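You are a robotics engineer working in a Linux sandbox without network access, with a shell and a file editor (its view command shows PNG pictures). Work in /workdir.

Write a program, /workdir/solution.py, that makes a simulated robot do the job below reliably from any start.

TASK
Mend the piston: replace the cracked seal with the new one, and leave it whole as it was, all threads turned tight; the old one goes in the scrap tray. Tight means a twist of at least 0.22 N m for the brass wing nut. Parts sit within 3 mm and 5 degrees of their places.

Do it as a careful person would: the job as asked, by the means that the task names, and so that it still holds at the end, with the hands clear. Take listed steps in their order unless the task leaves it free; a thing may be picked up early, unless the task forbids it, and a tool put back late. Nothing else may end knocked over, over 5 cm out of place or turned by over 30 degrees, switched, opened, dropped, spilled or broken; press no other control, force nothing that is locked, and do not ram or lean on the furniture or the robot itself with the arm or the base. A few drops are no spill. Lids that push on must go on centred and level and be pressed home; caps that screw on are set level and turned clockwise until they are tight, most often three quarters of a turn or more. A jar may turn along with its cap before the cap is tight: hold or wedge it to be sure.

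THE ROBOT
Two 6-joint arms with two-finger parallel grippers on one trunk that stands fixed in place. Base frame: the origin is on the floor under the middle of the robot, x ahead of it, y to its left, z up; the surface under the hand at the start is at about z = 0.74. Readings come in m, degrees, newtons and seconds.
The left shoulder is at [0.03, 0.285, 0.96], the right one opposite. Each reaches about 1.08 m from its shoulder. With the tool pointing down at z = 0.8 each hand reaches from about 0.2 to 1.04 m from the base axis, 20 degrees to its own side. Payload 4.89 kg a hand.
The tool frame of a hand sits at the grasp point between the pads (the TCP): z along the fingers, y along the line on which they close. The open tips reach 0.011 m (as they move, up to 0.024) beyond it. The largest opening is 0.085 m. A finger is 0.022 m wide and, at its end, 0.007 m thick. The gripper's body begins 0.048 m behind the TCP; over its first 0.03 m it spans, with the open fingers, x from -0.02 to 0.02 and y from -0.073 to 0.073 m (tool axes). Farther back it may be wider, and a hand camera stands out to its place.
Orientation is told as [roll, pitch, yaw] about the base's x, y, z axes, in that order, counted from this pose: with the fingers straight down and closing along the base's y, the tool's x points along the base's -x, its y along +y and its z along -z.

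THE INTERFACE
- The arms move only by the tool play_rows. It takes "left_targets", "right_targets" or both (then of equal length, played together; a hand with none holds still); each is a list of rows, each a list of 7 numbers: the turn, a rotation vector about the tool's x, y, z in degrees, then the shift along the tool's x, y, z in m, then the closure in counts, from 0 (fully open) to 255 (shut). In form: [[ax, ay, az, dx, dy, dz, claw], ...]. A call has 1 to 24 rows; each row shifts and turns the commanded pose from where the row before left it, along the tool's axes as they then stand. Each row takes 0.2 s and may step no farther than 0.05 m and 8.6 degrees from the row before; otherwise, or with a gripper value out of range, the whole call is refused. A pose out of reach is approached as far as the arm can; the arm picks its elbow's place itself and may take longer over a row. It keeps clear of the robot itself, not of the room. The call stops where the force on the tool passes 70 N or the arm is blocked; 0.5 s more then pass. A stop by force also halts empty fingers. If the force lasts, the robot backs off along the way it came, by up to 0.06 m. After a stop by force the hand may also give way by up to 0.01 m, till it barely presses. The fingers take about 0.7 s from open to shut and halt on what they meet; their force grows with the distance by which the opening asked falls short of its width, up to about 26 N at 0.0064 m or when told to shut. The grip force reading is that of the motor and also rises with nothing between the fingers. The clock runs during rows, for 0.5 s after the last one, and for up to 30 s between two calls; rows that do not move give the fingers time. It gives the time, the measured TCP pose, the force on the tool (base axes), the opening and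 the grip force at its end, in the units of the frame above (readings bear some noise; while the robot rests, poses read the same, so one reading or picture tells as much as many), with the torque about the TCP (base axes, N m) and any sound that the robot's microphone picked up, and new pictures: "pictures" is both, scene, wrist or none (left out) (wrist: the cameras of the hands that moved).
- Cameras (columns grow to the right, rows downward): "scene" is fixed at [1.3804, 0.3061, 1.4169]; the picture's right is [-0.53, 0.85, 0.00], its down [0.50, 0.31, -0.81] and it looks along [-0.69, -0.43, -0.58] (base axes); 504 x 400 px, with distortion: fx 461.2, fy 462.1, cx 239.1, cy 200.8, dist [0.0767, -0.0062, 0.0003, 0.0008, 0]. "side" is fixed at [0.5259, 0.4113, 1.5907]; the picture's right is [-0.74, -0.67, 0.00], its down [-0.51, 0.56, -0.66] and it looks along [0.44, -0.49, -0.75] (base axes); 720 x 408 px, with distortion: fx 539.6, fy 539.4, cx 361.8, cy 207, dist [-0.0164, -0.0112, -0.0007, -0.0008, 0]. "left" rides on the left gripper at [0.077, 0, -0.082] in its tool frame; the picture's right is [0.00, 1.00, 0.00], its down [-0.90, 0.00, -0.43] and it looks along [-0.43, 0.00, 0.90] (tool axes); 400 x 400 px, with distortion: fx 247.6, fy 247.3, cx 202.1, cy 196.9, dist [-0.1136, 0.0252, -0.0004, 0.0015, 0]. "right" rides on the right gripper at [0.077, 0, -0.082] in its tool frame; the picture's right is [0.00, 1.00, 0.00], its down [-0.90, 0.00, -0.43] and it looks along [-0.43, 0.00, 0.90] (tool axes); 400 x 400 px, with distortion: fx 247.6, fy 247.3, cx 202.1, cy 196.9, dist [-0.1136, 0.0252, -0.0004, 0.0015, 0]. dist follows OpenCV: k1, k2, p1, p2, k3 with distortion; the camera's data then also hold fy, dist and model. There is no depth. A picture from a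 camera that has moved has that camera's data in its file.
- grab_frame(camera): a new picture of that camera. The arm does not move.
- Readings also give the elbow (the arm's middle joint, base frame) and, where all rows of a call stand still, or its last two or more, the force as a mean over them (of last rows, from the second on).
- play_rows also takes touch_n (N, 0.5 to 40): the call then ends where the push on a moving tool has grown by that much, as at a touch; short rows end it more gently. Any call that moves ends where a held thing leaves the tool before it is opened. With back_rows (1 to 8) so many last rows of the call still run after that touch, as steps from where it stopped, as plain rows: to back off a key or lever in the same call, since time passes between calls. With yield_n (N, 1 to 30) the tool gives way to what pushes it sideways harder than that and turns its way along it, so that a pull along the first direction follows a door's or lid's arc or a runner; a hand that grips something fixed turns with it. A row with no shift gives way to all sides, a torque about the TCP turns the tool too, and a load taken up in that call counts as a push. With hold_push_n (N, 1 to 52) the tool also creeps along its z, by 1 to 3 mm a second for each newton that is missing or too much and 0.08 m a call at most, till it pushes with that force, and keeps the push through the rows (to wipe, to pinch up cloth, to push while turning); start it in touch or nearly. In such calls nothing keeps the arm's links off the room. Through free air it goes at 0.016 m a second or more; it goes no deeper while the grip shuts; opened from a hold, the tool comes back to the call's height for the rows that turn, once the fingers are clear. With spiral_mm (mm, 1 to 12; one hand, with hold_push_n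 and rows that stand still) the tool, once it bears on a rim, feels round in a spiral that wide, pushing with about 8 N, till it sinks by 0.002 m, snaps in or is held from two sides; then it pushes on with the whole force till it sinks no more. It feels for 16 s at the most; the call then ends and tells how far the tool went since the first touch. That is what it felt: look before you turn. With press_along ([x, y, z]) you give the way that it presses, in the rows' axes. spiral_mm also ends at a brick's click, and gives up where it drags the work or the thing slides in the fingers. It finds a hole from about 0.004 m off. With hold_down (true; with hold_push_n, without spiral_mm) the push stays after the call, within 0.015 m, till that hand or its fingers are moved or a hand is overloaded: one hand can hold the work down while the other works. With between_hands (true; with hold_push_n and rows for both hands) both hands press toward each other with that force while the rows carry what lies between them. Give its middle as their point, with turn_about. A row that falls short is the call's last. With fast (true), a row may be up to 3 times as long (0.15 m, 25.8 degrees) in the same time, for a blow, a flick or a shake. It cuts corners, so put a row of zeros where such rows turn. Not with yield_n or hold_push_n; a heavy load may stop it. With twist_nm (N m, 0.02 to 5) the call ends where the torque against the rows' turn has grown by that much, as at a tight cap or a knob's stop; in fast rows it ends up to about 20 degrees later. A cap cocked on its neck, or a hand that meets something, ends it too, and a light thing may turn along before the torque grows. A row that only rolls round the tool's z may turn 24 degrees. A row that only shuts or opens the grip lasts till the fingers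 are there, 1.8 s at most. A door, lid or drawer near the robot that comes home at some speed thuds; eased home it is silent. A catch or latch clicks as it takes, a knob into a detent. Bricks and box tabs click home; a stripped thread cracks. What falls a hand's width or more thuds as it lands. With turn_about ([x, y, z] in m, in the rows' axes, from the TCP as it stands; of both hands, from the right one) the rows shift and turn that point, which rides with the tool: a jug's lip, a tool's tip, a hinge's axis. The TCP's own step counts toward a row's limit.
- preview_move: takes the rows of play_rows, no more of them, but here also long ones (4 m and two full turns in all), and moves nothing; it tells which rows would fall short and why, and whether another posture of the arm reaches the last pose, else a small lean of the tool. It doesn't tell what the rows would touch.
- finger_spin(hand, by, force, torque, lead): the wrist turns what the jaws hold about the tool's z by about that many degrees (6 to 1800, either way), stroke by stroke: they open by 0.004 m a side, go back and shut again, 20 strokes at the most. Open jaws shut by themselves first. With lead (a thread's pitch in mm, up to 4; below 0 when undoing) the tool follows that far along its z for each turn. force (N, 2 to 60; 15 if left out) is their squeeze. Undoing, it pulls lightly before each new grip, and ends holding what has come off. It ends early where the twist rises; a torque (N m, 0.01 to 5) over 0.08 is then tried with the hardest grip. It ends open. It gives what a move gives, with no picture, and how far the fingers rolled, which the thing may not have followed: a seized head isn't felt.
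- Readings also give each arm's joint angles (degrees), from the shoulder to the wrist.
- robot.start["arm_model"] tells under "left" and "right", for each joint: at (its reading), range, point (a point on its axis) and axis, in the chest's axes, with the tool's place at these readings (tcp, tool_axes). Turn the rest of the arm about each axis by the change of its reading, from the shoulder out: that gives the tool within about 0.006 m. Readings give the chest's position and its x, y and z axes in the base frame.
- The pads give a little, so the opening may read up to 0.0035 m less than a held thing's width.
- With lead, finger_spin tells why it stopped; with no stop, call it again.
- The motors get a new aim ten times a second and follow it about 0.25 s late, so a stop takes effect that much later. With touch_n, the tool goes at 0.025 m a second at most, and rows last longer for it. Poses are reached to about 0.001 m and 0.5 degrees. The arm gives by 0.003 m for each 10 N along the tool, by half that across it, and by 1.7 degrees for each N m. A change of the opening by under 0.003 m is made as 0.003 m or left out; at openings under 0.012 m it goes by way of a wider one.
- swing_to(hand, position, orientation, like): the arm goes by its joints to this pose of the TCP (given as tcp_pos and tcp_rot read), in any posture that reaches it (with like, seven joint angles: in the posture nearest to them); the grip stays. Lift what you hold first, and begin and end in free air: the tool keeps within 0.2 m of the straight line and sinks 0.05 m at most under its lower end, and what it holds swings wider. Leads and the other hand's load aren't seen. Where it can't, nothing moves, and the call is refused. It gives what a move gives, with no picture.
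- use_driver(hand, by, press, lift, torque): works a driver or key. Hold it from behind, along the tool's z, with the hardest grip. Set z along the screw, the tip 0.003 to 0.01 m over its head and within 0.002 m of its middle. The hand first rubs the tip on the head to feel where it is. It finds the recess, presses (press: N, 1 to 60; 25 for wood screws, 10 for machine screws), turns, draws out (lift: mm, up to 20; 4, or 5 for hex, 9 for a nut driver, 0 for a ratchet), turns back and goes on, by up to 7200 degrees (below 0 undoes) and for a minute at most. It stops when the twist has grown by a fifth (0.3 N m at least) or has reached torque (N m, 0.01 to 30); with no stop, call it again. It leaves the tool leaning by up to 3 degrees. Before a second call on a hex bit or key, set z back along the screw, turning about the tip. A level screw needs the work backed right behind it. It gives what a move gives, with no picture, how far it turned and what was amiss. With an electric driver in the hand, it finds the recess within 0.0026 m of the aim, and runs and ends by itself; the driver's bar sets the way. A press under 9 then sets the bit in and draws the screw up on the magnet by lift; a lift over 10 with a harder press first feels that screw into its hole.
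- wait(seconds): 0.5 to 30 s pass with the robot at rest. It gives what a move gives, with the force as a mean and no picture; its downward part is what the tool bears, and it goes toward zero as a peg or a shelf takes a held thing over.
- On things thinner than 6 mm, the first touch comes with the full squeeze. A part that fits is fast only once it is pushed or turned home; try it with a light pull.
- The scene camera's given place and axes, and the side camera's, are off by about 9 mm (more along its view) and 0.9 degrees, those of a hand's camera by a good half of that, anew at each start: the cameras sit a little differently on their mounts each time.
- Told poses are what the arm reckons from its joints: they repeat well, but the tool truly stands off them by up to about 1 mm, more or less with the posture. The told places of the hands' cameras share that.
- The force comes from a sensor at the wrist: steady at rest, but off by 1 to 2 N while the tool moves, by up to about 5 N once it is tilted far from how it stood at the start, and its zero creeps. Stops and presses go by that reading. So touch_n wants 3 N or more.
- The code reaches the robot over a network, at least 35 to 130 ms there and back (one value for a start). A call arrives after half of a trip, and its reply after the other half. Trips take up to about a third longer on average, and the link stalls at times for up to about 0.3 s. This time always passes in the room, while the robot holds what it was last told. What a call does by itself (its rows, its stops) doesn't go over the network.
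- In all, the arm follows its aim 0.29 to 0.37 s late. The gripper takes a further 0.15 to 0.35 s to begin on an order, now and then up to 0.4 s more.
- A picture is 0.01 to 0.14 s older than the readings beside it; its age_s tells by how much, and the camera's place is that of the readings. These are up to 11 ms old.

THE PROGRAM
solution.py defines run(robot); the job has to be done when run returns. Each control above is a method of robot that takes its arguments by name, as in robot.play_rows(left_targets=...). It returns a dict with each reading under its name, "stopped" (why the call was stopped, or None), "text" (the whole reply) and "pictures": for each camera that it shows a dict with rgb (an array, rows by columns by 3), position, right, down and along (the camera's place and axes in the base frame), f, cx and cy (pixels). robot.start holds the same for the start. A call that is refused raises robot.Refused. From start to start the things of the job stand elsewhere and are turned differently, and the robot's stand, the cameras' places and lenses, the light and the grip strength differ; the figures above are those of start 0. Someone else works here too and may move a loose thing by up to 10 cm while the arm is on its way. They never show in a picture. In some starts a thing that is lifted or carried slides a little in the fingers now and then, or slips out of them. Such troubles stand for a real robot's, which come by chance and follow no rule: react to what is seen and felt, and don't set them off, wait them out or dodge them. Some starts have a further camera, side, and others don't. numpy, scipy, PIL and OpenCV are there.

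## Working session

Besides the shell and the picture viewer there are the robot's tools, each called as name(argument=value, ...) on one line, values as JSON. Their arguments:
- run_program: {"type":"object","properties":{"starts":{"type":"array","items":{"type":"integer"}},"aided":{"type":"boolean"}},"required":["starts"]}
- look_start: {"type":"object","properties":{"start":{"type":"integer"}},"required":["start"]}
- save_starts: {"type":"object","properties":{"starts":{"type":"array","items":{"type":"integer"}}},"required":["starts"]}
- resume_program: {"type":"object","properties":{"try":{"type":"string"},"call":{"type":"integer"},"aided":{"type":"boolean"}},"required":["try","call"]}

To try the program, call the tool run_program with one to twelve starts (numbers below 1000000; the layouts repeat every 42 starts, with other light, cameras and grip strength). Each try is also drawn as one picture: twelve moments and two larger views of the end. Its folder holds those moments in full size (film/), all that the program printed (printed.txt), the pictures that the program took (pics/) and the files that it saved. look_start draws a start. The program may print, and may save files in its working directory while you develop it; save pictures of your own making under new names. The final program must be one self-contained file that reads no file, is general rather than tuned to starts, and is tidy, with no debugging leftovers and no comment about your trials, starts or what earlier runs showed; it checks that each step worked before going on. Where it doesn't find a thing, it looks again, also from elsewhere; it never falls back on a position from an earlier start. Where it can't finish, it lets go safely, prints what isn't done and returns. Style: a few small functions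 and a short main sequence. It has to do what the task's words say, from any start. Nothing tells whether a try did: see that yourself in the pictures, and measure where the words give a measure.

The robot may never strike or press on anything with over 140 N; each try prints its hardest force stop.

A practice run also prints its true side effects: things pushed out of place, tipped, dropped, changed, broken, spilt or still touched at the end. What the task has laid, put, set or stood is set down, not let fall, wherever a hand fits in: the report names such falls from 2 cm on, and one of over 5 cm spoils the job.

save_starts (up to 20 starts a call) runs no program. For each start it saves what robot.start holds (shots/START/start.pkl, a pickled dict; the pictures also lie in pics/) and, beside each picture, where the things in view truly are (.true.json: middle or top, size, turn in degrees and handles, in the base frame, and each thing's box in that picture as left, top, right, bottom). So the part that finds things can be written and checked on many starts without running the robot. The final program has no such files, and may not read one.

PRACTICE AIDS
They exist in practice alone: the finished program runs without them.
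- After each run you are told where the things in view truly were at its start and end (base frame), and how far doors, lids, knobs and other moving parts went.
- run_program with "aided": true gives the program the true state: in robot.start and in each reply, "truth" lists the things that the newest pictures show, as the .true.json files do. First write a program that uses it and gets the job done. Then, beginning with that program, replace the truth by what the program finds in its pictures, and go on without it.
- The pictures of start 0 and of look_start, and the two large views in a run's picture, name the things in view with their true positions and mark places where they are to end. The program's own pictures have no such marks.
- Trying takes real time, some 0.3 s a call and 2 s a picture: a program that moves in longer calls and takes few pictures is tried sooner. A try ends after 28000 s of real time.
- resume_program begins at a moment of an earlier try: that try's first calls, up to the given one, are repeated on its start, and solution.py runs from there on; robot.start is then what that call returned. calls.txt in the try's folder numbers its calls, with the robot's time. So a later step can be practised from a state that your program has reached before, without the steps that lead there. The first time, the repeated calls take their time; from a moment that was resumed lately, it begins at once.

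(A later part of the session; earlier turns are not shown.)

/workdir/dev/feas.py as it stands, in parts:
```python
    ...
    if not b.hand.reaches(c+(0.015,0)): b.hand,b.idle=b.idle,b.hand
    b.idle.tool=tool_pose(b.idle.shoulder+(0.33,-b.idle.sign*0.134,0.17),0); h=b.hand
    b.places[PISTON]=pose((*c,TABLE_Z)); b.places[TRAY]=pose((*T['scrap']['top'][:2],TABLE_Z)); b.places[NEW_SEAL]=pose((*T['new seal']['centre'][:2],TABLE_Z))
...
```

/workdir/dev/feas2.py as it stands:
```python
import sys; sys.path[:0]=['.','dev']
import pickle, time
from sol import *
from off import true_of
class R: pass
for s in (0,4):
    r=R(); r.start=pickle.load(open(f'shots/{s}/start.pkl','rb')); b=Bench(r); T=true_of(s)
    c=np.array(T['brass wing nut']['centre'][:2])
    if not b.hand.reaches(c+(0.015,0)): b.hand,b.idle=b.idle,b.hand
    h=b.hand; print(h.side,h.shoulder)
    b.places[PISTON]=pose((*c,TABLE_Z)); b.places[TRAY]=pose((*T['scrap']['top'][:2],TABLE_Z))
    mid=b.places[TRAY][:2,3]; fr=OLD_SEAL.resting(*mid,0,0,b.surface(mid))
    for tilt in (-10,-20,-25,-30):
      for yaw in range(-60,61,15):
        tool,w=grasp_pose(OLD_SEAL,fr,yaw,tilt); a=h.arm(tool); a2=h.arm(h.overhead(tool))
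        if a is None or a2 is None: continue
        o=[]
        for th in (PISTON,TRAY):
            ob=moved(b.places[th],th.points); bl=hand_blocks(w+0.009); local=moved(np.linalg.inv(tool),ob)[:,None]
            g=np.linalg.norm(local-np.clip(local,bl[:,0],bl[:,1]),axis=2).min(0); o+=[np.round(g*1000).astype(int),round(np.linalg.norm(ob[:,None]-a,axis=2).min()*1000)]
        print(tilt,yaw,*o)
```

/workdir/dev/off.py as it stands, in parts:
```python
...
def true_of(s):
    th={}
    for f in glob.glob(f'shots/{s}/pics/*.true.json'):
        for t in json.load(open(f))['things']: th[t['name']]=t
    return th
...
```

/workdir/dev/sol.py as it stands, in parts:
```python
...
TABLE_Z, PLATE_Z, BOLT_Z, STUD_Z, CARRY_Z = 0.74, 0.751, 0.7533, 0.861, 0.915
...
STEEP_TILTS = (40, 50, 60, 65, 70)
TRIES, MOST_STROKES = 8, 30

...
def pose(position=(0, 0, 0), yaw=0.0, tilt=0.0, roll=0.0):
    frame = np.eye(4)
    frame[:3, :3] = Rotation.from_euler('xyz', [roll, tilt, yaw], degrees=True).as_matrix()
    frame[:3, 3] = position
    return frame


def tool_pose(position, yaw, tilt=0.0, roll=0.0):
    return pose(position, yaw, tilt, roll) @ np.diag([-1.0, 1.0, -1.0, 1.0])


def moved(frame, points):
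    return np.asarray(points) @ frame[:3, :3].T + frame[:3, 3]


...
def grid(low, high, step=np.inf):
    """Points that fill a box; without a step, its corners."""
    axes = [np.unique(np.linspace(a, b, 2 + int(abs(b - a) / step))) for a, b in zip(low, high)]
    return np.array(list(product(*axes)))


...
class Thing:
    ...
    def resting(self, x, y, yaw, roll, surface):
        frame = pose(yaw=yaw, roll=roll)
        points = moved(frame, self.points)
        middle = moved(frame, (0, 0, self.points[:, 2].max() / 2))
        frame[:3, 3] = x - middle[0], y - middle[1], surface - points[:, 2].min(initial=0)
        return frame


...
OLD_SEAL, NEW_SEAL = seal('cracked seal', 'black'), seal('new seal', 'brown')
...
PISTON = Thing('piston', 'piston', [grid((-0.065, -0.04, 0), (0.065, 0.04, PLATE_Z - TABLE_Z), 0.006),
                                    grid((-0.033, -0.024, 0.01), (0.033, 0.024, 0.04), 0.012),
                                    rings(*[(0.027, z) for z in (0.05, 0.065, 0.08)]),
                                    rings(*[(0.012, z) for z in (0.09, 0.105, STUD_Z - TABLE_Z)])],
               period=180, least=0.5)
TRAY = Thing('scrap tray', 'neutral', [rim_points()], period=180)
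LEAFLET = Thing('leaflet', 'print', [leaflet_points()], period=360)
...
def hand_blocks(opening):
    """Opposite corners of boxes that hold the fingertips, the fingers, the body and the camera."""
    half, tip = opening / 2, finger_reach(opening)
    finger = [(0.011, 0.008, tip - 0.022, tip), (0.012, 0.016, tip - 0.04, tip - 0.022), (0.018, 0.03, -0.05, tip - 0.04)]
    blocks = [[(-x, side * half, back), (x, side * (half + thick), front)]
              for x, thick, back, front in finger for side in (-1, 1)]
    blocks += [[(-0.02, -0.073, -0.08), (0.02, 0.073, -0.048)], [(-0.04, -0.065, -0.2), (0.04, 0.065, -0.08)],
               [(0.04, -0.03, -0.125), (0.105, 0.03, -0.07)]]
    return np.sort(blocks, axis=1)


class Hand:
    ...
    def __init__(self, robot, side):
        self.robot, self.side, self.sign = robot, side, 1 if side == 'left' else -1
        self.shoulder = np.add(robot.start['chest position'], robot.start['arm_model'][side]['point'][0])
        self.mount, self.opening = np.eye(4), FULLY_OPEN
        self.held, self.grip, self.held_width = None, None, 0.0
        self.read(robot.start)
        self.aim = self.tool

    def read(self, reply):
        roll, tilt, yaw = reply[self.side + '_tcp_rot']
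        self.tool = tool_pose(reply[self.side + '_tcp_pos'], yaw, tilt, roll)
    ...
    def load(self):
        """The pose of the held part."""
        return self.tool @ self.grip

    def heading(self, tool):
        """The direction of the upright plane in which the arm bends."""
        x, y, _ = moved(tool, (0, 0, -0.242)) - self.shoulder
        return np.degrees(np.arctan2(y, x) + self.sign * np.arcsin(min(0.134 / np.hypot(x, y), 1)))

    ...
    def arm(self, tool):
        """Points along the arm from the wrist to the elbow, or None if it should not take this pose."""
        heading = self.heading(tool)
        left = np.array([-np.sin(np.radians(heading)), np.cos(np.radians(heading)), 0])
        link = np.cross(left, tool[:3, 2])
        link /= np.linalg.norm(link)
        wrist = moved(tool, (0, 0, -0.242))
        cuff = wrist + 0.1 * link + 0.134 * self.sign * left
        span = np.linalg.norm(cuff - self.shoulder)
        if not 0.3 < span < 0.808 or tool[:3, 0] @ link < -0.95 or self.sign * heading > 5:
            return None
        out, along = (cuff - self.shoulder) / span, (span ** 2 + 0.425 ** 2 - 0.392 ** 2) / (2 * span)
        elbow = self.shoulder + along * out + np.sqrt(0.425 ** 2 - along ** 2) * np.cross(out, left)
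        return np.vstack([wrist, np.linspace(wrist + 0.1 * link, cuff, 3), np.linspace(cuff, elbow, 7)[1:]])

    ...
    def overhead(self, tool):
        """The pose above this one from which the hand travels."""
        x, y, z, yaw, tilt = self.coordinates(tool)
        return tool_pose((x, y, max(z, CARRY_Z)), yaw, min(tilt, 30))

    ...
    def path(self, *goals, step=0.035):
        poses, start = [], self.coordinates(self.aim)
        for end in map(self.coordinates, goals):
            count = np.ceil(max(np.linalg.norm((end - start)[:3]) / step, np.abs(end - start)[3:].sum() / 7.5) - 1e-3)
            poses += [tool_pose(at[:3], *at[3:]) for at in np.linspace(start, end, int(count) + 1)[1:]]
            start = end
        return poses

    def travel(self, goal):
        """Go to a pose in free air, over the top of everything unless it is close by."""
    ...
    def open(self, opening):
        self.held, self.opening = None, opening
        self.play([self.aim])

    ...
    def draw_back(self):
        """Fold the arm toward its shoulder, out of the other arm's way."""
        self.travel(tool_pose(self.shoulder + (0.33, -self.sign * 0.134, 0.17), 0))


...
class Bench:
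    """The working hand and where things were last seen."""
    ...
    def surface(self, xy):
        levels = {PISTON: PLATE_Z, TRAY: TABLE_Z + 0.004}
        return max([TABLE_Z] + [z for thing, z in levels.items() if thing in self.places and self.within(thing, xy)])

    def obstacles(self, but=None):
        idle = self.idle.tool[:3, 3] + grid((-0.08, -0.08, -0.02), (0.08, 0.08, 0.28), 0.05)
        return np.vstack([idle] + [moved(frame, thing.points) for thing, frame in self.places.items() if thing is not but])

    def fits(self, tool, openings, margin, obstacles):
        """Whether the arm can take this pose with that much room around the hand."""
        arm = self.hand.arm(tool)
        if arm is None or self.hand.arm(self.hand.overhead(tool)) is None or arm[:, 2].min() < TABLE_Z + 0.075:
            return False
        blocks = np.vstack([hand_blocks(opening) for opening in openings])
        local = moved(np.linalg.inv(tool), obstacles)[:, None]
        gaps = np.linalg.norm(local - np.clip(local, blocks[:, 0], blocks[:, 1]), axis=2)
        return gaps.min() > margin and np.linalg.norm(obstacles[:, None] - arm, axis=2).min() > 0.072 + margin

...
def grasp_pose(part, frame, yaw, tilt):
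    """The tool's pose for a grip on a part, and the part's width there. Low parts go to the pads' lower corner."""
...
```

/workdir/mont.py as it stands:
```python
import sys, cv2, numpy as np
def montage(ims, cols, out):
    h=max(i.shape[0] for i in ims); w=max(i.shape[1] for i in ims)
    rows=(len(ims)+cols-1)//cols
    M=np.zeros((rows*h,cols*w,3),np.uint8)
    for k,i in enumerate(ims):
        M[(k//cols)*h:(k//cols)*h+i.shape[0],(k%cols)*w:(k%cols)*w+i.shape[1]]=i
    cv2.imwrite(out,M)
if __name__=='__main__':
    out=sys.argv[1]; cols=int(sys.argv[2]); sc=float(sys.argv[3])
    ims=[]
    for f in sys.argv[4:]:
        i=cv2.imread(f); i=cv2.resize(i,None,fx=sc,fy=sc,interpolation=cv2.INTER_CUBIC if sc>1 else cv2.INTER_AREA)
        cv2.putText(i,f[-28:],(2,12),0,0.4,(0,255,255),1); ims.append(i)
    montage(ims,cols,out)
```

```bash
cd /workdir && python3 - <<'EOF'
s=open('dev/sol.py').read()
def rep(a,b,n=1):
    global s
    assert s.count(a)>=1,a
    s=s.replace(a,b)
rep("""    finger = [(0.011, 0.008, tip - 0.022, tip), (0.012, 0.016, tip - 0.04, tip - 0.022), (0.018, 0.03, -0.05, tip - 0.04)]
""","""    finger = [(0.011, 0.008, tip - 0.03, tip), (0.012, 0.016, tip - 0.04, tip - 0.03), (0.018, 0.03, -0.05, tip - 0.04)]
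""")
rep("""        \"\"\"Fold the arm toward its shoulder, out of the other arm's way.\"\"\"
        self.travel(tool_pose(self.shoulder + (0.33, -self.sign * 0.134, 0.17), 0))
""","""        \"\"\"Fold the arm toward its shoulder in the plane in which it began, out of the other arm's way.\"\"\"
        self.travel(self.parked)
""")
rep("""        self.aim = self.tool

    def read""","""        self.aim = self.tool
        self.parked = tool_pose(moved(pose(self.shoulder, self.heading(self.tool)), (0.33, -self.sign * 0.134, 0.17)), 0)

    def read""")
open('dev/sol.py','w').write(s)
s=open('dev/feas.py').read()
rep("b.idle.tool=tool_pose(b.idle.shoulder+(0.33,-b.idle.sign*0.134,0.17),0)","b.idle.tool=b.idle.parked")
open('dev/feas.py','w').write(s)
EOF
python3 dev/feas.py
```

```text
Traceback (most recent call last):
  File "/workdir/dev/feas.py", line 20, in <module>
    mid=b.places[TRAY][:2,3]; g=choose_grasp(b,OLD_SEAL,OLD_SEAL.resting(*mid,0,0,b.surface(mid))); tilt=round(h.coordinates(g.tool)[4]); out+=['tray',d(g.tool),round(g.opening*1000)]
                                ~~~~~~~~~~~~^^^^^^^^^^^^^^^^^^^^^^^^^^^^^^^^^^^^^^^^^^^^^^^^^^^^^^
  File "/workdir/dev/sol.py", line 652, in choose_grasp
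    raise Failure(f'there is no room to grip the {part.name}')
sol.Failure: there is no room to grip the cracked seal
```

```bash
cd /workdir && python3 dev/feas2.py
```

```text
right [ 0.0603 -0.4199  0.9601]
-25 15 [104  87 102  85  96  79  80  66   5] 87 [ 6 10  7 11 13 13 36 57 43] 221
-25 30 [114  80 112  75 106  66  69  54  19] 96 [ 5 12  7 18 13 14 36 57 41] 219
-30 0 [93 94 90 91 83 83 81 51  0] 73 [10 10  6  6 11 11 33 54 44] 215
-30 15 [102  85  99  81  91  75  74  51   0] 75 [ 5 10  5 11 11 11 33 52 39] 218
-30 30 [112  77 109  72 102  62  63  40  12] 86 [ 4 12  5 19 11 11 33 51 36] 215
-30 45 [122  73 120  67 114  54  57  44  30] 105 [ 6 17  5 14 11 11 33 51 36] 214
left [0.0599 0.42   0.96  ]
-25 -45 [ 75 125  69 124  57 121  61  57  62] 141 [17  7 16  7 13 13 36 57 41] 217
-25 -30 [ 80 115  75 114  63 109  66  52  41] 122 [12  5 18  7 14 13 36 57 41] 218
-25 -15 [ 87 106  83 103  74  98  74  56  14] 107 [10  6 11  7 13 13 36 57 43] 220
-25 0 [96 96 93 94 87 88 87 67  5] 96 [10 10  7  7 13 13 36 59 47] 216
-30 -60 [ 72 133  65 133  52 130  56  72  80] 163 [18 10 12  6 11 11 33 52 39] 215
-30 -45 [ 73 123  67 122  54 118  56  54  57] 141 [17  6 14  5 11 11 33 51 36] 213
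-30 -30 [ 77 113  72 111  60 106  60  42  34] 119 [12  4 19  5 11 11 33 51 36] 214
-30 -15 [ 84 103  79 100  70  94  69  42   7] 99 [10  5 11  5 11 11 33 52 39] 217
-30 0 [93 94 90 91 83 83 81 51  0] 84 [10 10  6  6 11 11 33 54 44] 211
-30 15 [102  85  99  81  91  75  74  51   0] 79 [ 5 10  5 11 11 11 33 52 39] 209
```

View /workdir/start0/pics/000_scene.png

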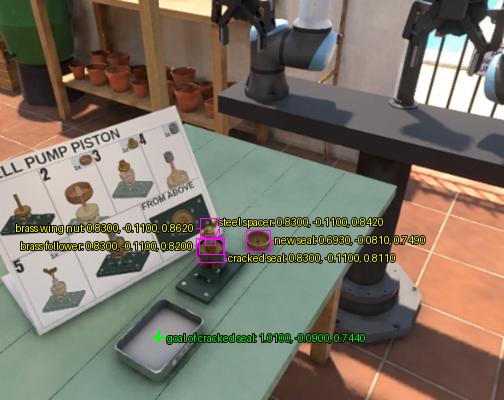

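```bash
cd /workdir && cat > dev/feas3.py <<'EOF'
import sys; sys.path[:0]=['.','dev']
import pickle, time, glob, json
from sol import *
from off import true_of
class R: pass
def leaflet(s):
    for k in (s,s+42):
        T=true_of(k) if k<48 else {}
        if 'piston leaflet' in T: return T['piston leaflet']
    for f in glob.glob(f'runs/*_start{s}/*.pkl'):
        for t in pickle.load(open(f,'rb')).get('truth') or []:
            if t['name']=='piston leaflet': return t
def setup(s,side):
    r=R(); r.start=pickle.load(open(f'shots/{s}/start.pkl','rb')); b=Bench(r); T=true_of(s)
    c=np.array(T['brass wing nut']['centre'][:2])
    if side=='right': b.hand,b.idle=b.idle,b.hand
    b.idle.tool=b.idle.parked
    b.places[PISTON]=pose((*c,TABLE_Z)); b.places[TRAY]=pose((*T['scrap']['top'][:2],TABLE_Z)); b.places[NEW_SEAL]=pose((*T['new seal']['centre'][:2],TABLE_Z))
    L=leaflet(s)
    if L: b.places[LEAFLET]=pose((*L['centre'][:2],TABLE_Z),L['yaw']-180)
    b.edge=cv2.convexHull((c+grid((-0.35,-0.3),(0.3,0.2))).astype(np.float32))
    return b,c,L
if __name__=='__main__':
  for s in (0,3,7,8,9,12,17,18,22,28,32,33,39,1,40):
    for side in ('left','right'):
        b,c,L=setup(s,side); h=b.hand; ob=b.obstacles(but=PISTON)
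        def ok(part,fr,ob,tilts): return [(t,[y for y in range(-180,180,15) if b.fits(grasp_pose(part,fr,y,t)[0],[0.063,0.054],0.002,ob)]) for t in tilts]
        f=lambda l:' '.join('%d:%s'%(t,('%d'%len(y) if len(y)>3 else y)) for t,y in l if y)
        mid=b.places[TRAY][:2,3]
        print(s,side,'d=%.3f'%np.linalg.norm(c-h.shoulder[:2]),L and (np.round(np.array(L['centre'][:2])-c,2),L['yaw']),'| stud',f(ok(OLD_SEAL,pose((*c,0.802)),ob,(0,))),'| seal',f(ok(NEW_SEAL,b.places[NEW_SEAL],b.obstacles(but=NEW_SEAL),(0,-10,-20,20))),
           '| tray',f(ok(OLD_SEAL,OLD_SEAL.resting(*mid,0,0,b.surface(mid)),b.obstacles(),(-20,-25,-30,-35,-40,30,40,50))))
EOF
python3 dev/feas3.py
```

```text
0 left d=0.935 None | stud  | seal 0:21 -10:20 -20:19 20:17 | tray 
0 right d=0.830 None | stud 0:21 | seal 0:21 -10:19 -20:19 20:22 | tray -25:[15, 30] -30:[30, 45] -35:[30, 45, 60] 30:[-150, -135]
3 left d=0.907 (array([ 0.05, -0.29]), 160.0) | stud  | seal 0:13 -10:7 -20:[0, 15, 30] 20:5 | tray 
3 right d=0.850 (array([ 0.05, -0.29]), 160.0) | stud 0:21 | seal 20:[30, 45, 60] | tray 
7 left d=0.894 (array([ 0.01, -0.2 ]), 178.0) | stud  | seal 0:22 -10:22 -20:18 20:22 | tray -35:[-45, -30, -15]
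7 right d=0.784 (array([ 0.01, -0.2 ]), 178.0) | stud 0:21 | seal 0:21 -10:15 -20:15 20:17 | tray -25:[-30, -15] -30:[-30, -15] 30:[150, 165]
8 left d=0.894 (array([ 0.07, -0.17]), 173.0) | stud  | seal 0:22 -10:19 -20:18 20:21 | tray -35:[-45, -30, -15]
8 right d=0.784 (array([ 0.07, -0.17]), 173.0) | stud  | seal 0:22 -10:19 -20:13 20:11 | tray 
9 left d=0.925 (array([-0.06, -0.19]), 174.0) | stud  | seal 0:22 -10:21 -20:20 20:22 | tray 
9 right d=0.765 (array([-0.06, -0.19]), 174.0) | stud 0:22 | seal 0:22 -10:22 -20:19 20:22 | tray -20:[-30, -15] -25:[-45, -30, -15] -30:[-45, -30, -15] -35:[-45] 30:[135, 150, 165]
12 left d=0.894 (array([ 0.03, -0.26]), -163.0) | stud  | seal 0:22 -10:21 -20:21 20:22 | tray -35:[-45, -30, -15]
12 right d=0.784 (array([ 0.03, -0.26]), -163.0) | stud 0:21 | seal 0:22 -10:22 -20:21 20:22 | tray -20:5 -25:5 -30:[-30, -15] 30:[150, 165]
17 left d=0.935 None | stud  | seal 0:21 -10:21 -20:20 20:21 | tray 
17 right d=0.830 None | stud 0:21 | seal 0:21 -10:21 -20:19 20:22 | tray -25:[15, 30] -30:[30, 45] -35:[30, 45, 60] 30:[-150, -135]
18 left d=0.935 (array([-0.05, -0.24]), -179.0) | stud  | seal 0:22 -10:22 -20:22 20:22 | tray 
18 right d=0.830 (array([-0.05, -0.24]), -179.0) | stud 0:21 | seal 0:22 -10:22 -20:21 20:22 | tray 
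22 left d=0.935 (array([ 0.05, -0.3 ]), 168.0) | stud  | seal 0:21 -10:21 -20:21 20:21 | tray 
22 right d=0.830 (array([ 0.05, -0.3 ]), 168.0) | stud 0:21 | seal 0:22 -10:22 -20:22 20:22 | tray -25:[15]
28 left d=0.907 (array([ 0.04, -0.19]), 172.0) | stud  | seal 0:21 -10:20 -20:20 20:22 | tray 
28 right d=0.850 (array([ 0.04, -0.19]), 172.0) | stud 0:21 | seal 0:22 -10:17 -20:17 20:16 | tray 
32 left d=0.894 (array([-0.01, -0.25]), -180.0) | stud  | seal  | tray -35:[-45, -30, -15]
32 right d=0.784 (array([-0.01, -0.25]), -180.0) | stud 0:21 | seal -10:[-135, -105] 20:[105, 120, 135] | tray -20:4 -25:4 -30:[-30, -15] 30:[150, 165]
33 left d=0.907 (array([-0.04, -0.3 ]), -163.0) | stud  | seal 0:22 -10:20 -20:19 20:22 | tray 
33 right d=0.850 (array([-0.04, -0.3 ]), -163.0) | stud 0:21 | seal 0:22 -10:18 -20:17 20:22 | tray -30:[30]
39 left d=0.894 (array([-0.06, -0.21]), -171.0) | stud  | seal 0:21 -10:20 -20:20 20:21 | tray -35:[-45, -30, -15]
39 right d=0.784 (array([-0.06, -0.21]), -171.0) | stud 0:21 | seal 0:22 -10:20 -20:13 20:16 | tray -20:[-15] -25:[-30, -15] -30:[-30, -15] 30:[150, 165]
1 left d=0.865 (array([ 0.12, -0.28]), 168.0) | stud 0:22 | seal 0:22 -10:22 -20:21 20:22 | tray -30:[-45, -30, -15] -35:4 30:[-180, 135] 40:[-180]
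1 right d=0.805 (array([ 0.12, -0.28]), 168.0) | stud 0:21 | seal 0:21 -10:21 -20:19 20:19 | tray -20:[0, 15] -25:[-15, 0] -30:[-15] 30:[165]
40 left d=0.814 None | stud 0:22 | seal -10:4 -20:4 20:7 | tray -20:4 -25:6 -30:6 -35:5 -40:[-75] 30:5 40:[105]
40 right d=0.854 None | stud 0:22 | seal 0:18 -10:13 -20:8 20:9 | tray -30:[30, 45] -35:[30, 45, 60] 30:[-135]
```

```bash
cd /workdir && python3 - <<'EOF'
s=open('dev/sol.py').read()
def rep(a,b,n=1):
    global s
    assert s.count(a)>=1,a
    s=s.replace(a,b)
rep("if not 0.3 < span < 0.808 or tool[:3, 0] @ link < -0.95 or","if not 0.3 < span < 0.812 or tool[:3, 0] @ link < -0.97 or")
rep("return np.vstack([wrist, np.linspace(wrist + 0.1 * link, cuff, 3), np.linspace(cuff, elbow, 7)[1:]])",
    "return np.vstack([wrist, np.linspace(wrist + 0.1 * link, cuff + 0.025 * self.sign * left, 4),\n                          np.linspace(cuff, elbow, 10)[1:]])")
rep("> 0.072 + margin","> ARM_RADIUS + margin")
rep("TRIES, MOST_STROKES","ARM_RADIUS = 0.05\nTRIES, MOST_STROKES")
open('dev/sol.py','w').write(s)
EOF
python3 dev/feas3.py
```

```text
0 left d=0.935 None | stud  | seal 0:22 -10:21 -20:19 20:19 | tray 
0 right d=0.830 None | stud 0:22 | seal 0:22 -10:19 -20:19 20:22 | tray -25:[15, 30] -30:[-15, 30, 45] -35:4 30:[-150, -135, 165]
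3 left d=0.907 (array([ 0.05, -0.29]), 160.0) | stud  | seal 0:13 -10:7 -20:[0, 15, 30] 20:7 | tray 
3 right d=0.850 (array([ 0.05, -0.29]), 160.0) | stud 0:22 | seal -10:[-105] -20:[0, 15, 30] 20:5 | tray 
7 left d=0.894 (array([ 0.01, -0.2 ]), 178.0) | stud 0:22 | seal 0:22 -10:22 -20:19 20:22 | tray -35:[-45, -30, -15]
7 right d=0.784 (array([ 0.01, -0.2 ]), 178.0) | stud 0:22 | seal 0:22 -10:16 -20:15 20:19 | tray -20:[-15, 0] -25:[-30, -15, 0] -30:[-30, -15] -35:[-45, -30, -15] 30:[150, 165]
8 left d=0.894 (array([ 0.07, -0.17]), 173.0) | stud 0:22 | seal 0:22 -10:19 -20:19 20:22 | tray -35:[-45, -30, -15]
8 right d=0.784 (array([ 0.07, -0.17]), 173.0) | stud 0:22 | seal 0:22 -10:19 -20:13 20:12 | tray -30:[-30] -35:[-45, -30] 30:[150]
9 left d=0.925 (array([-0.06, -0.19]), 174.0) | stud  | seal 0:22 -10:22 -20:20 20:22 | tray 
9 right d=0.765 (array([-0.06, -0.19]), 174.0) | stud 0:22 | seal 0:22 -10:22 -20:20 20:22 | tray -20:[-30, -15, 0] -25:4 -30:[-45, -30, -15] -35:[-45, -30, -15] 30:[135, 150, 165]
12 left d=0.894 (array([ 0.03, -0.26]), -163.0) | stud 0:22 | seal 0:22 -10:22 -20:22 20:22 | tray -35:[-45, -30, -15]
12 right d=0.784 (array([ 0.03, -0.26]), -163.0) | stud 0:22 | seal 0:22 -10:22 -20:22 20:22 | tray -20:5 -25:5 -30:[-30, -15] -35:[-45, -30, -15] 30:[150, 165]
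17 left d=0.935 None | stud  | seal 0:23 -10:22 -20:20 20:23 | tray 
17 right d=0.830 None | stud 0:22 | seal 0:22 -10:22 -20:19 20:22 | tray -25:[15, 30] -30:[-15, 30, 45] -35:4 30:[-150, -135, 165]
18 left d=0.935 (array([-0.05, -0.24]), -179.0) | stud  | seal 0:22 -10:22 -20:22 20:22 | tray 
18 right d=0.830 (array([-0.05, -0.24]), -179.0) | stud 0:22 | seal 0:22 -10:22 -20:22 20:22 | tray -25:[15] -30:[-15] -35:[-15] 30:[165]
22 left d=0.935 (array([ 0.05, -0.3 ]), 168.0) | stud  | seal 0:23 -10:22 -20:21 20:23 | tray 
22 right d=0.830 (array([ 0.05, -0.3 ]), 168.0) | stud 0:22 | seal 0:22 -10:22 -20:22 20:22 | tray -25:[15, 30] -30:[-15, 30] -35:[-15] 30:[-150, 165]
28 left d=0.907 (array([ 0.04, -0.19]), 172.0) | stud  | seal 0:22 -10:21 -20:21 20:22 | tray 
28 right d=0.850 (array([ 0.04, -0.19]), 172.0) | stud 0:22 | seal 0:22 -10:19 -20:17 20:18 | tray 
32 left d=0.894 (array([-0.01, -0.25]), -180.0) | stud 0:22 | seal  | tray -35:[-45, -30, -15]
32 right d=0.784 (array([-0.01, -0.25]), -180.0) | stud 0:22 | seal -10:[-135, -105] 20:[105, 120, 135] | tray -20:4 -25:4 -30:[-30, -15] -35:[-45, -30, -15] 30:[150, 165]
33 left d=0.907 (array([-0.04, -0.3 ]), -163.0) | stud  | seal 0:22 -10:20 -20:20 20:22 | tray 
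33 right d=0.850 (array([-0.04, -0.3 ]), -163.0) | stud 0:22 | seal 0:22 -10:18 -20:18 20:22 | tray -30:[30] 30:[-150]
39 left d=0.894 (array([-0.06, -0.21]), -171.0) | stud 0:22 | seal 0:23 -10:21 -20:20 20:23 | tray -35:[-45, -30, -15]
39 right d=0.784 (array([-0.06, -0.21]), -171.0) | stud 0:22 | seal 0:22 -10:20 -20:13 20:16 | tray -20:[-15] -25:[-30, -15] -30:[-30, -15] -35:[-45, -30, -15] 30:[150, 165]
1 left d=0.865 (array([ 0.12, -0.28]), 168.0) | stud 0:22 | seal 0:22 -10:22 -20:22 20:22 | tray -25:[-30] -30:4 -35:4 -40:[-75] 30:[-180, 120, 135] 40:[-180]
1 right d=0.805 (array([ 0.12, -0.28]), 168.0) | stud 0:22 | seal 0:23 -10:22 -20:21 20:23 | tray -20:[0, 15, 30] -25:4 -30:[-30, -15] -35:[-30, -15] 30:[-180, 150, 165]
40 left d=0.814 None | stud 0:22 | seal -10:4 -20:4 20:7 | tray -20:6 -25:6 -30:6 -35:6 -40:[-75] 30:6 40:[105]
40 right d=0.854 None | stud 0:22 | seal 0:19 -10:14 -20:9 20:11 | tray -30:[30, 45] -35:[30, 45, 60] 30:[-135]
```

```bash
cd /workdir && cat > dev/feas4.py <<'EOF'
from feas3 import *
for s,side in ((3,'right'),(28,'right'),(28,'left'),(18,'right'),(33,'right'),(8,'right'),(9,'right')):
    b,c,L=setup(s,side); h=b.hand; ob=b.obstacles(); mid=b.places[TRAY][:2,3]; print(s,side)
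    for off in ((0,0),(-0.012,0),(-0.024,0),(0.02,0),(0,0.008),(0,-0.008)):
        fr=OLD_SEAL.resting(*(mid+off),0,0,0.744); o=[]
        for t in (-20,-25,-30,-35,-40,25,30,35,40,45,50,60):
            ys=[y for y in range(-180,180,5) if b.fits(grasp_pose(OLD_SEAL,fr,y,t)[0],[0.063],0.002,ob)]
            if ys: o.append('%d:%s'%(t,ys if len(ys)<4 else '[%d..%d #%d]'%(ys[0],ys[-1],len(ys))))
        print('  ',off,*o)
b,c,L=setup(28,'right'); h=b.hand; mid=b.places[TRAY][:2,3]; fr=OLD_SEAL.resting(*mid,0,0,0.744)
for t in (-25,-30,-35,30,35,40,45,50):
  for y in range(-180,180,15):
    tool=grasp_pose(OLD_SEAL,fr,y,t)[0]; a=h.arm(tool); a2=h.arm(h.overhead(tool))
    if a is None: continue
    o=[]
    for th in (PISTON,TRAY,LEAFLET):
        ob=moved(b.places[th],th.points); bl=hand_blocks(0.063); local=moved(np.linalg.inv(tool),ob)[:,None]
        g=np.linalg.norm(local-np.clip(local,bl[:,0],bl[:,1]),axis=2).min(0); o+=[th.name,round(g.min()*1000),g.argmin(),round(np.linalg.norm(ob[:,None]-a,axis=2).min()*1000)]
    print(t,y,a2 is not None,*o)
EOF
python3 dev/feas4.py
```

```text
3 right
   (0, 0)
   (-0.012, 0) 30:[-180, 175] 35:[175] 40:[170, 175]
   (-0.024, 0) -35:[-20] 25:[-180] 30:[-180..175 #4] 35:[-180..175 #4]
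   (0.02, 0)
   (0, 0.008)
   (0, -0.008)
28 right
   (0, 0)
   (-0.012, 0)
   (-0.024, 0)
   (0.02, 0)
   (0, 0.008)
   (0, -0.008)
28 left
   (0, 0) -40:[-45..-15 #4]
   (-0.012, 0) -35:[-40..-20 #5] -40:[-55, -45]
   (-0.024, 0) -35:[-20]
   (0.02, 0)
   (0, 0.008)
   (0, -0.008) -40:[-40..-20 #5]
18 right
   (0, 0) -25:[5, 10, 15] -30:[-15] -35:[-20, -15] 30:[165, 170, 175] 35:[165, 170, 175] 40:[170, 175]
   (-0.012, 0) -30:[-20] -35:[-30, -25, -20] 25:[170, 175] 30:[160..175 #4] 35:[160..175 #4] 40:[170, 175]
   (-0.024, 0) -25:[-20, -15] -30:[-25, -20] -35:[-20] 25:[160..175 #4] 30:[155..175 #5] 35:[160..175 #4]
   (0.02, 0) -30:[5, 10] -35:[-10..5 #4]
   (0, 0.008) -25:[20]
   (0, -0.008) -30:[-15] -35:[-25, -20] 30:[165] 35:[165]
33 right
   (0, 0) -30:[25, 30] 30:[-150]
   (-0.012, 0) 30:[-180, -150, 175] 35:[175] 40:[170, 175]
   (-0.024, 0) -25:[30, 35] -35:[-20] 25:[-180, -150, -145] 30:[-180..175 #4] 35:[-180..175 #4]
   (0.02, 0) -35:[5..20 #4] -40:[15]
   (0, 0.008) -30:[30] 30:[-150]
   (0, -0.008)
8 right
   (0, 0) -25:[-35] -30:[-40, -35, -30] -35:[-45..-25 #5] -40:[-45] 25:[145] 30:[140, 145, 150] 35:[140..155 #4]
   (-0.012, 0) -25:[-40, -35, -30] -30:[-45..-25 #5] -35:[-50..-25 #6] -40:[-45] 25:[140, 145, 150] 30:[135..155 #5] 35:[135..155 #5] 40:[135]
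   (-0.024, 0) -20:[-35] -25:[-35, -30, -25] -30:[-25] 25:[145, 150, 155] 30:[155]
   (0.02, 0) -35:[-35, -30] 35:[150]
   (0, 0.008)
   (0, -0.008) -30:[-40, -35] -35:[-45..-30 #4] -40:[-45, -40] 30:[140, 145] 35:[140, 145, 150] 40:[135, 140]
9 right
   (0, 0) -20:[-40..5 #10] -25:[-45..0 #10] -30:[-50..-15 #8] -35:[-55..-15 #9] -40:[-55, -50, -45] 25:[135..175 #9] 30:[130..175 #10] 35:[130..170 #9] 40:[130, 135]
   (-0.012, 0) -20:[-50..5 #12] -25:[-55..-15 #9] -30:[-55..-20 #8] -35:[-55..-20 #8] -40:[-60, -55, -45] 25:[125..175 #11] 30:[125..175 #11] 35:[125..170 #10] 40:[125, 135]
   (-0.024, 0) -20:[-35..-15 #5] -25:[-35..-15 #5] -30:[-25, -20] -35:[-20] 25:[145..175 #7] 30:[155..170 #4] 35:[160, 165, 170]
   (0.02, 0) -20:[-25..5 #7] -25:[-35..0 #8] -30:[-40..-5 #8] -35:[-45..-10 #8] -40:[-50, -45] 25:[145..175 #7] 30:[140..170 #7] 35:[140..170 #7] 40:[135]
   (0, 0.008)
   (0, -0.008) -20:[-45..-20 #6] -25:[-50..-20 #7] -30:[-50..-15 #8] -35:[-55..-20 #8] -40:[-55..-40 #4] 25:[130..160 #7] 30:[130..165 #8] 35:[130..165 #8] 40:[130, 135, 140] 45:[125]
-30 0 False piston 0 8 73 scrap tray 6 2 213 leaflet 71 6 6
-30 15 True piston 0 8 76 scrap tray 5 0 217 leaflet 59 8 5
-30 30 True piston 12 8 88 scrap tray 4 0 214 leaflet 36 8 15
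-30 45 False piston 30 8 107 scrap tray 6 2 213 leaflet 19 8 5
-35 0 True piston 0 8 63 scrap tray 4 2 210 leaflet 69 6 7
-35 15 True piston 0 8 68 scrap tray 4 2 214 leaflet 54 8 6
-35 30 True piston 6 8 84 scrap tray 3 0 211 leaflet 30 8 7
-35 45 True piston 22 8 106 scrap tray 4 0 210 leaflet 10 8 20
-35 60 False piston 49 8 130 scrap tray 4 2 212 leaflet 0 8 9
30 -180 False piston 51 7 73 scrap tray 6 3 213 leaflet 71 6 6
30 -150 True piston 40 7 88 scrap tray 4 1 214 leaflet 58 7 15
30 -135 False piston 44 7 107 scrap tray 6 3 213 leaflet 55 7 5
35 -150 True piston 25 7 84 scrap tray 3 1 211 leaflet 52 7 7
35 -135 True piston 36 7 106 scrap tray 4 1 210 leaflet 44 7 20
35 -120 False piston 50 4 130 scrap tray 4 3 212 leaflet 39 7 9
40 -150 True piston 10 7 84 scrap tray 1 1 207 leaflet 45 7 22
40 -135 True piston 29 7 108 scrap tray 2 1 207 leaflet 27 7 5
40 -120 False piston 47 4 134 scrap tray 2 3 209 leaflet 21 7 15
40 165 False piston 11 7 49 scrap tray 3 2 195 leaflet 80 5 17
45 -135 True piston 23 7 114 scrap tray 0 1 202 leaflet 13 7 22
45 -120 False piston 42 6 141 scrap tray 0 3 206 leaflet 6 7 10
45 165 False piston 0 7 46 scrap tray 0 2 189 leaflet 78 6 21
50 -135 True piston 21 7 116 scrap tray 0 1 198 leaflet 0 7 5
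50 -120 False piston 37 6 143 scrap tray 0 3 204 leaflet 0 7 12
50 165 False piston 0 7 50 scrap tray 0 2 181 leaflet 76 6 22
```

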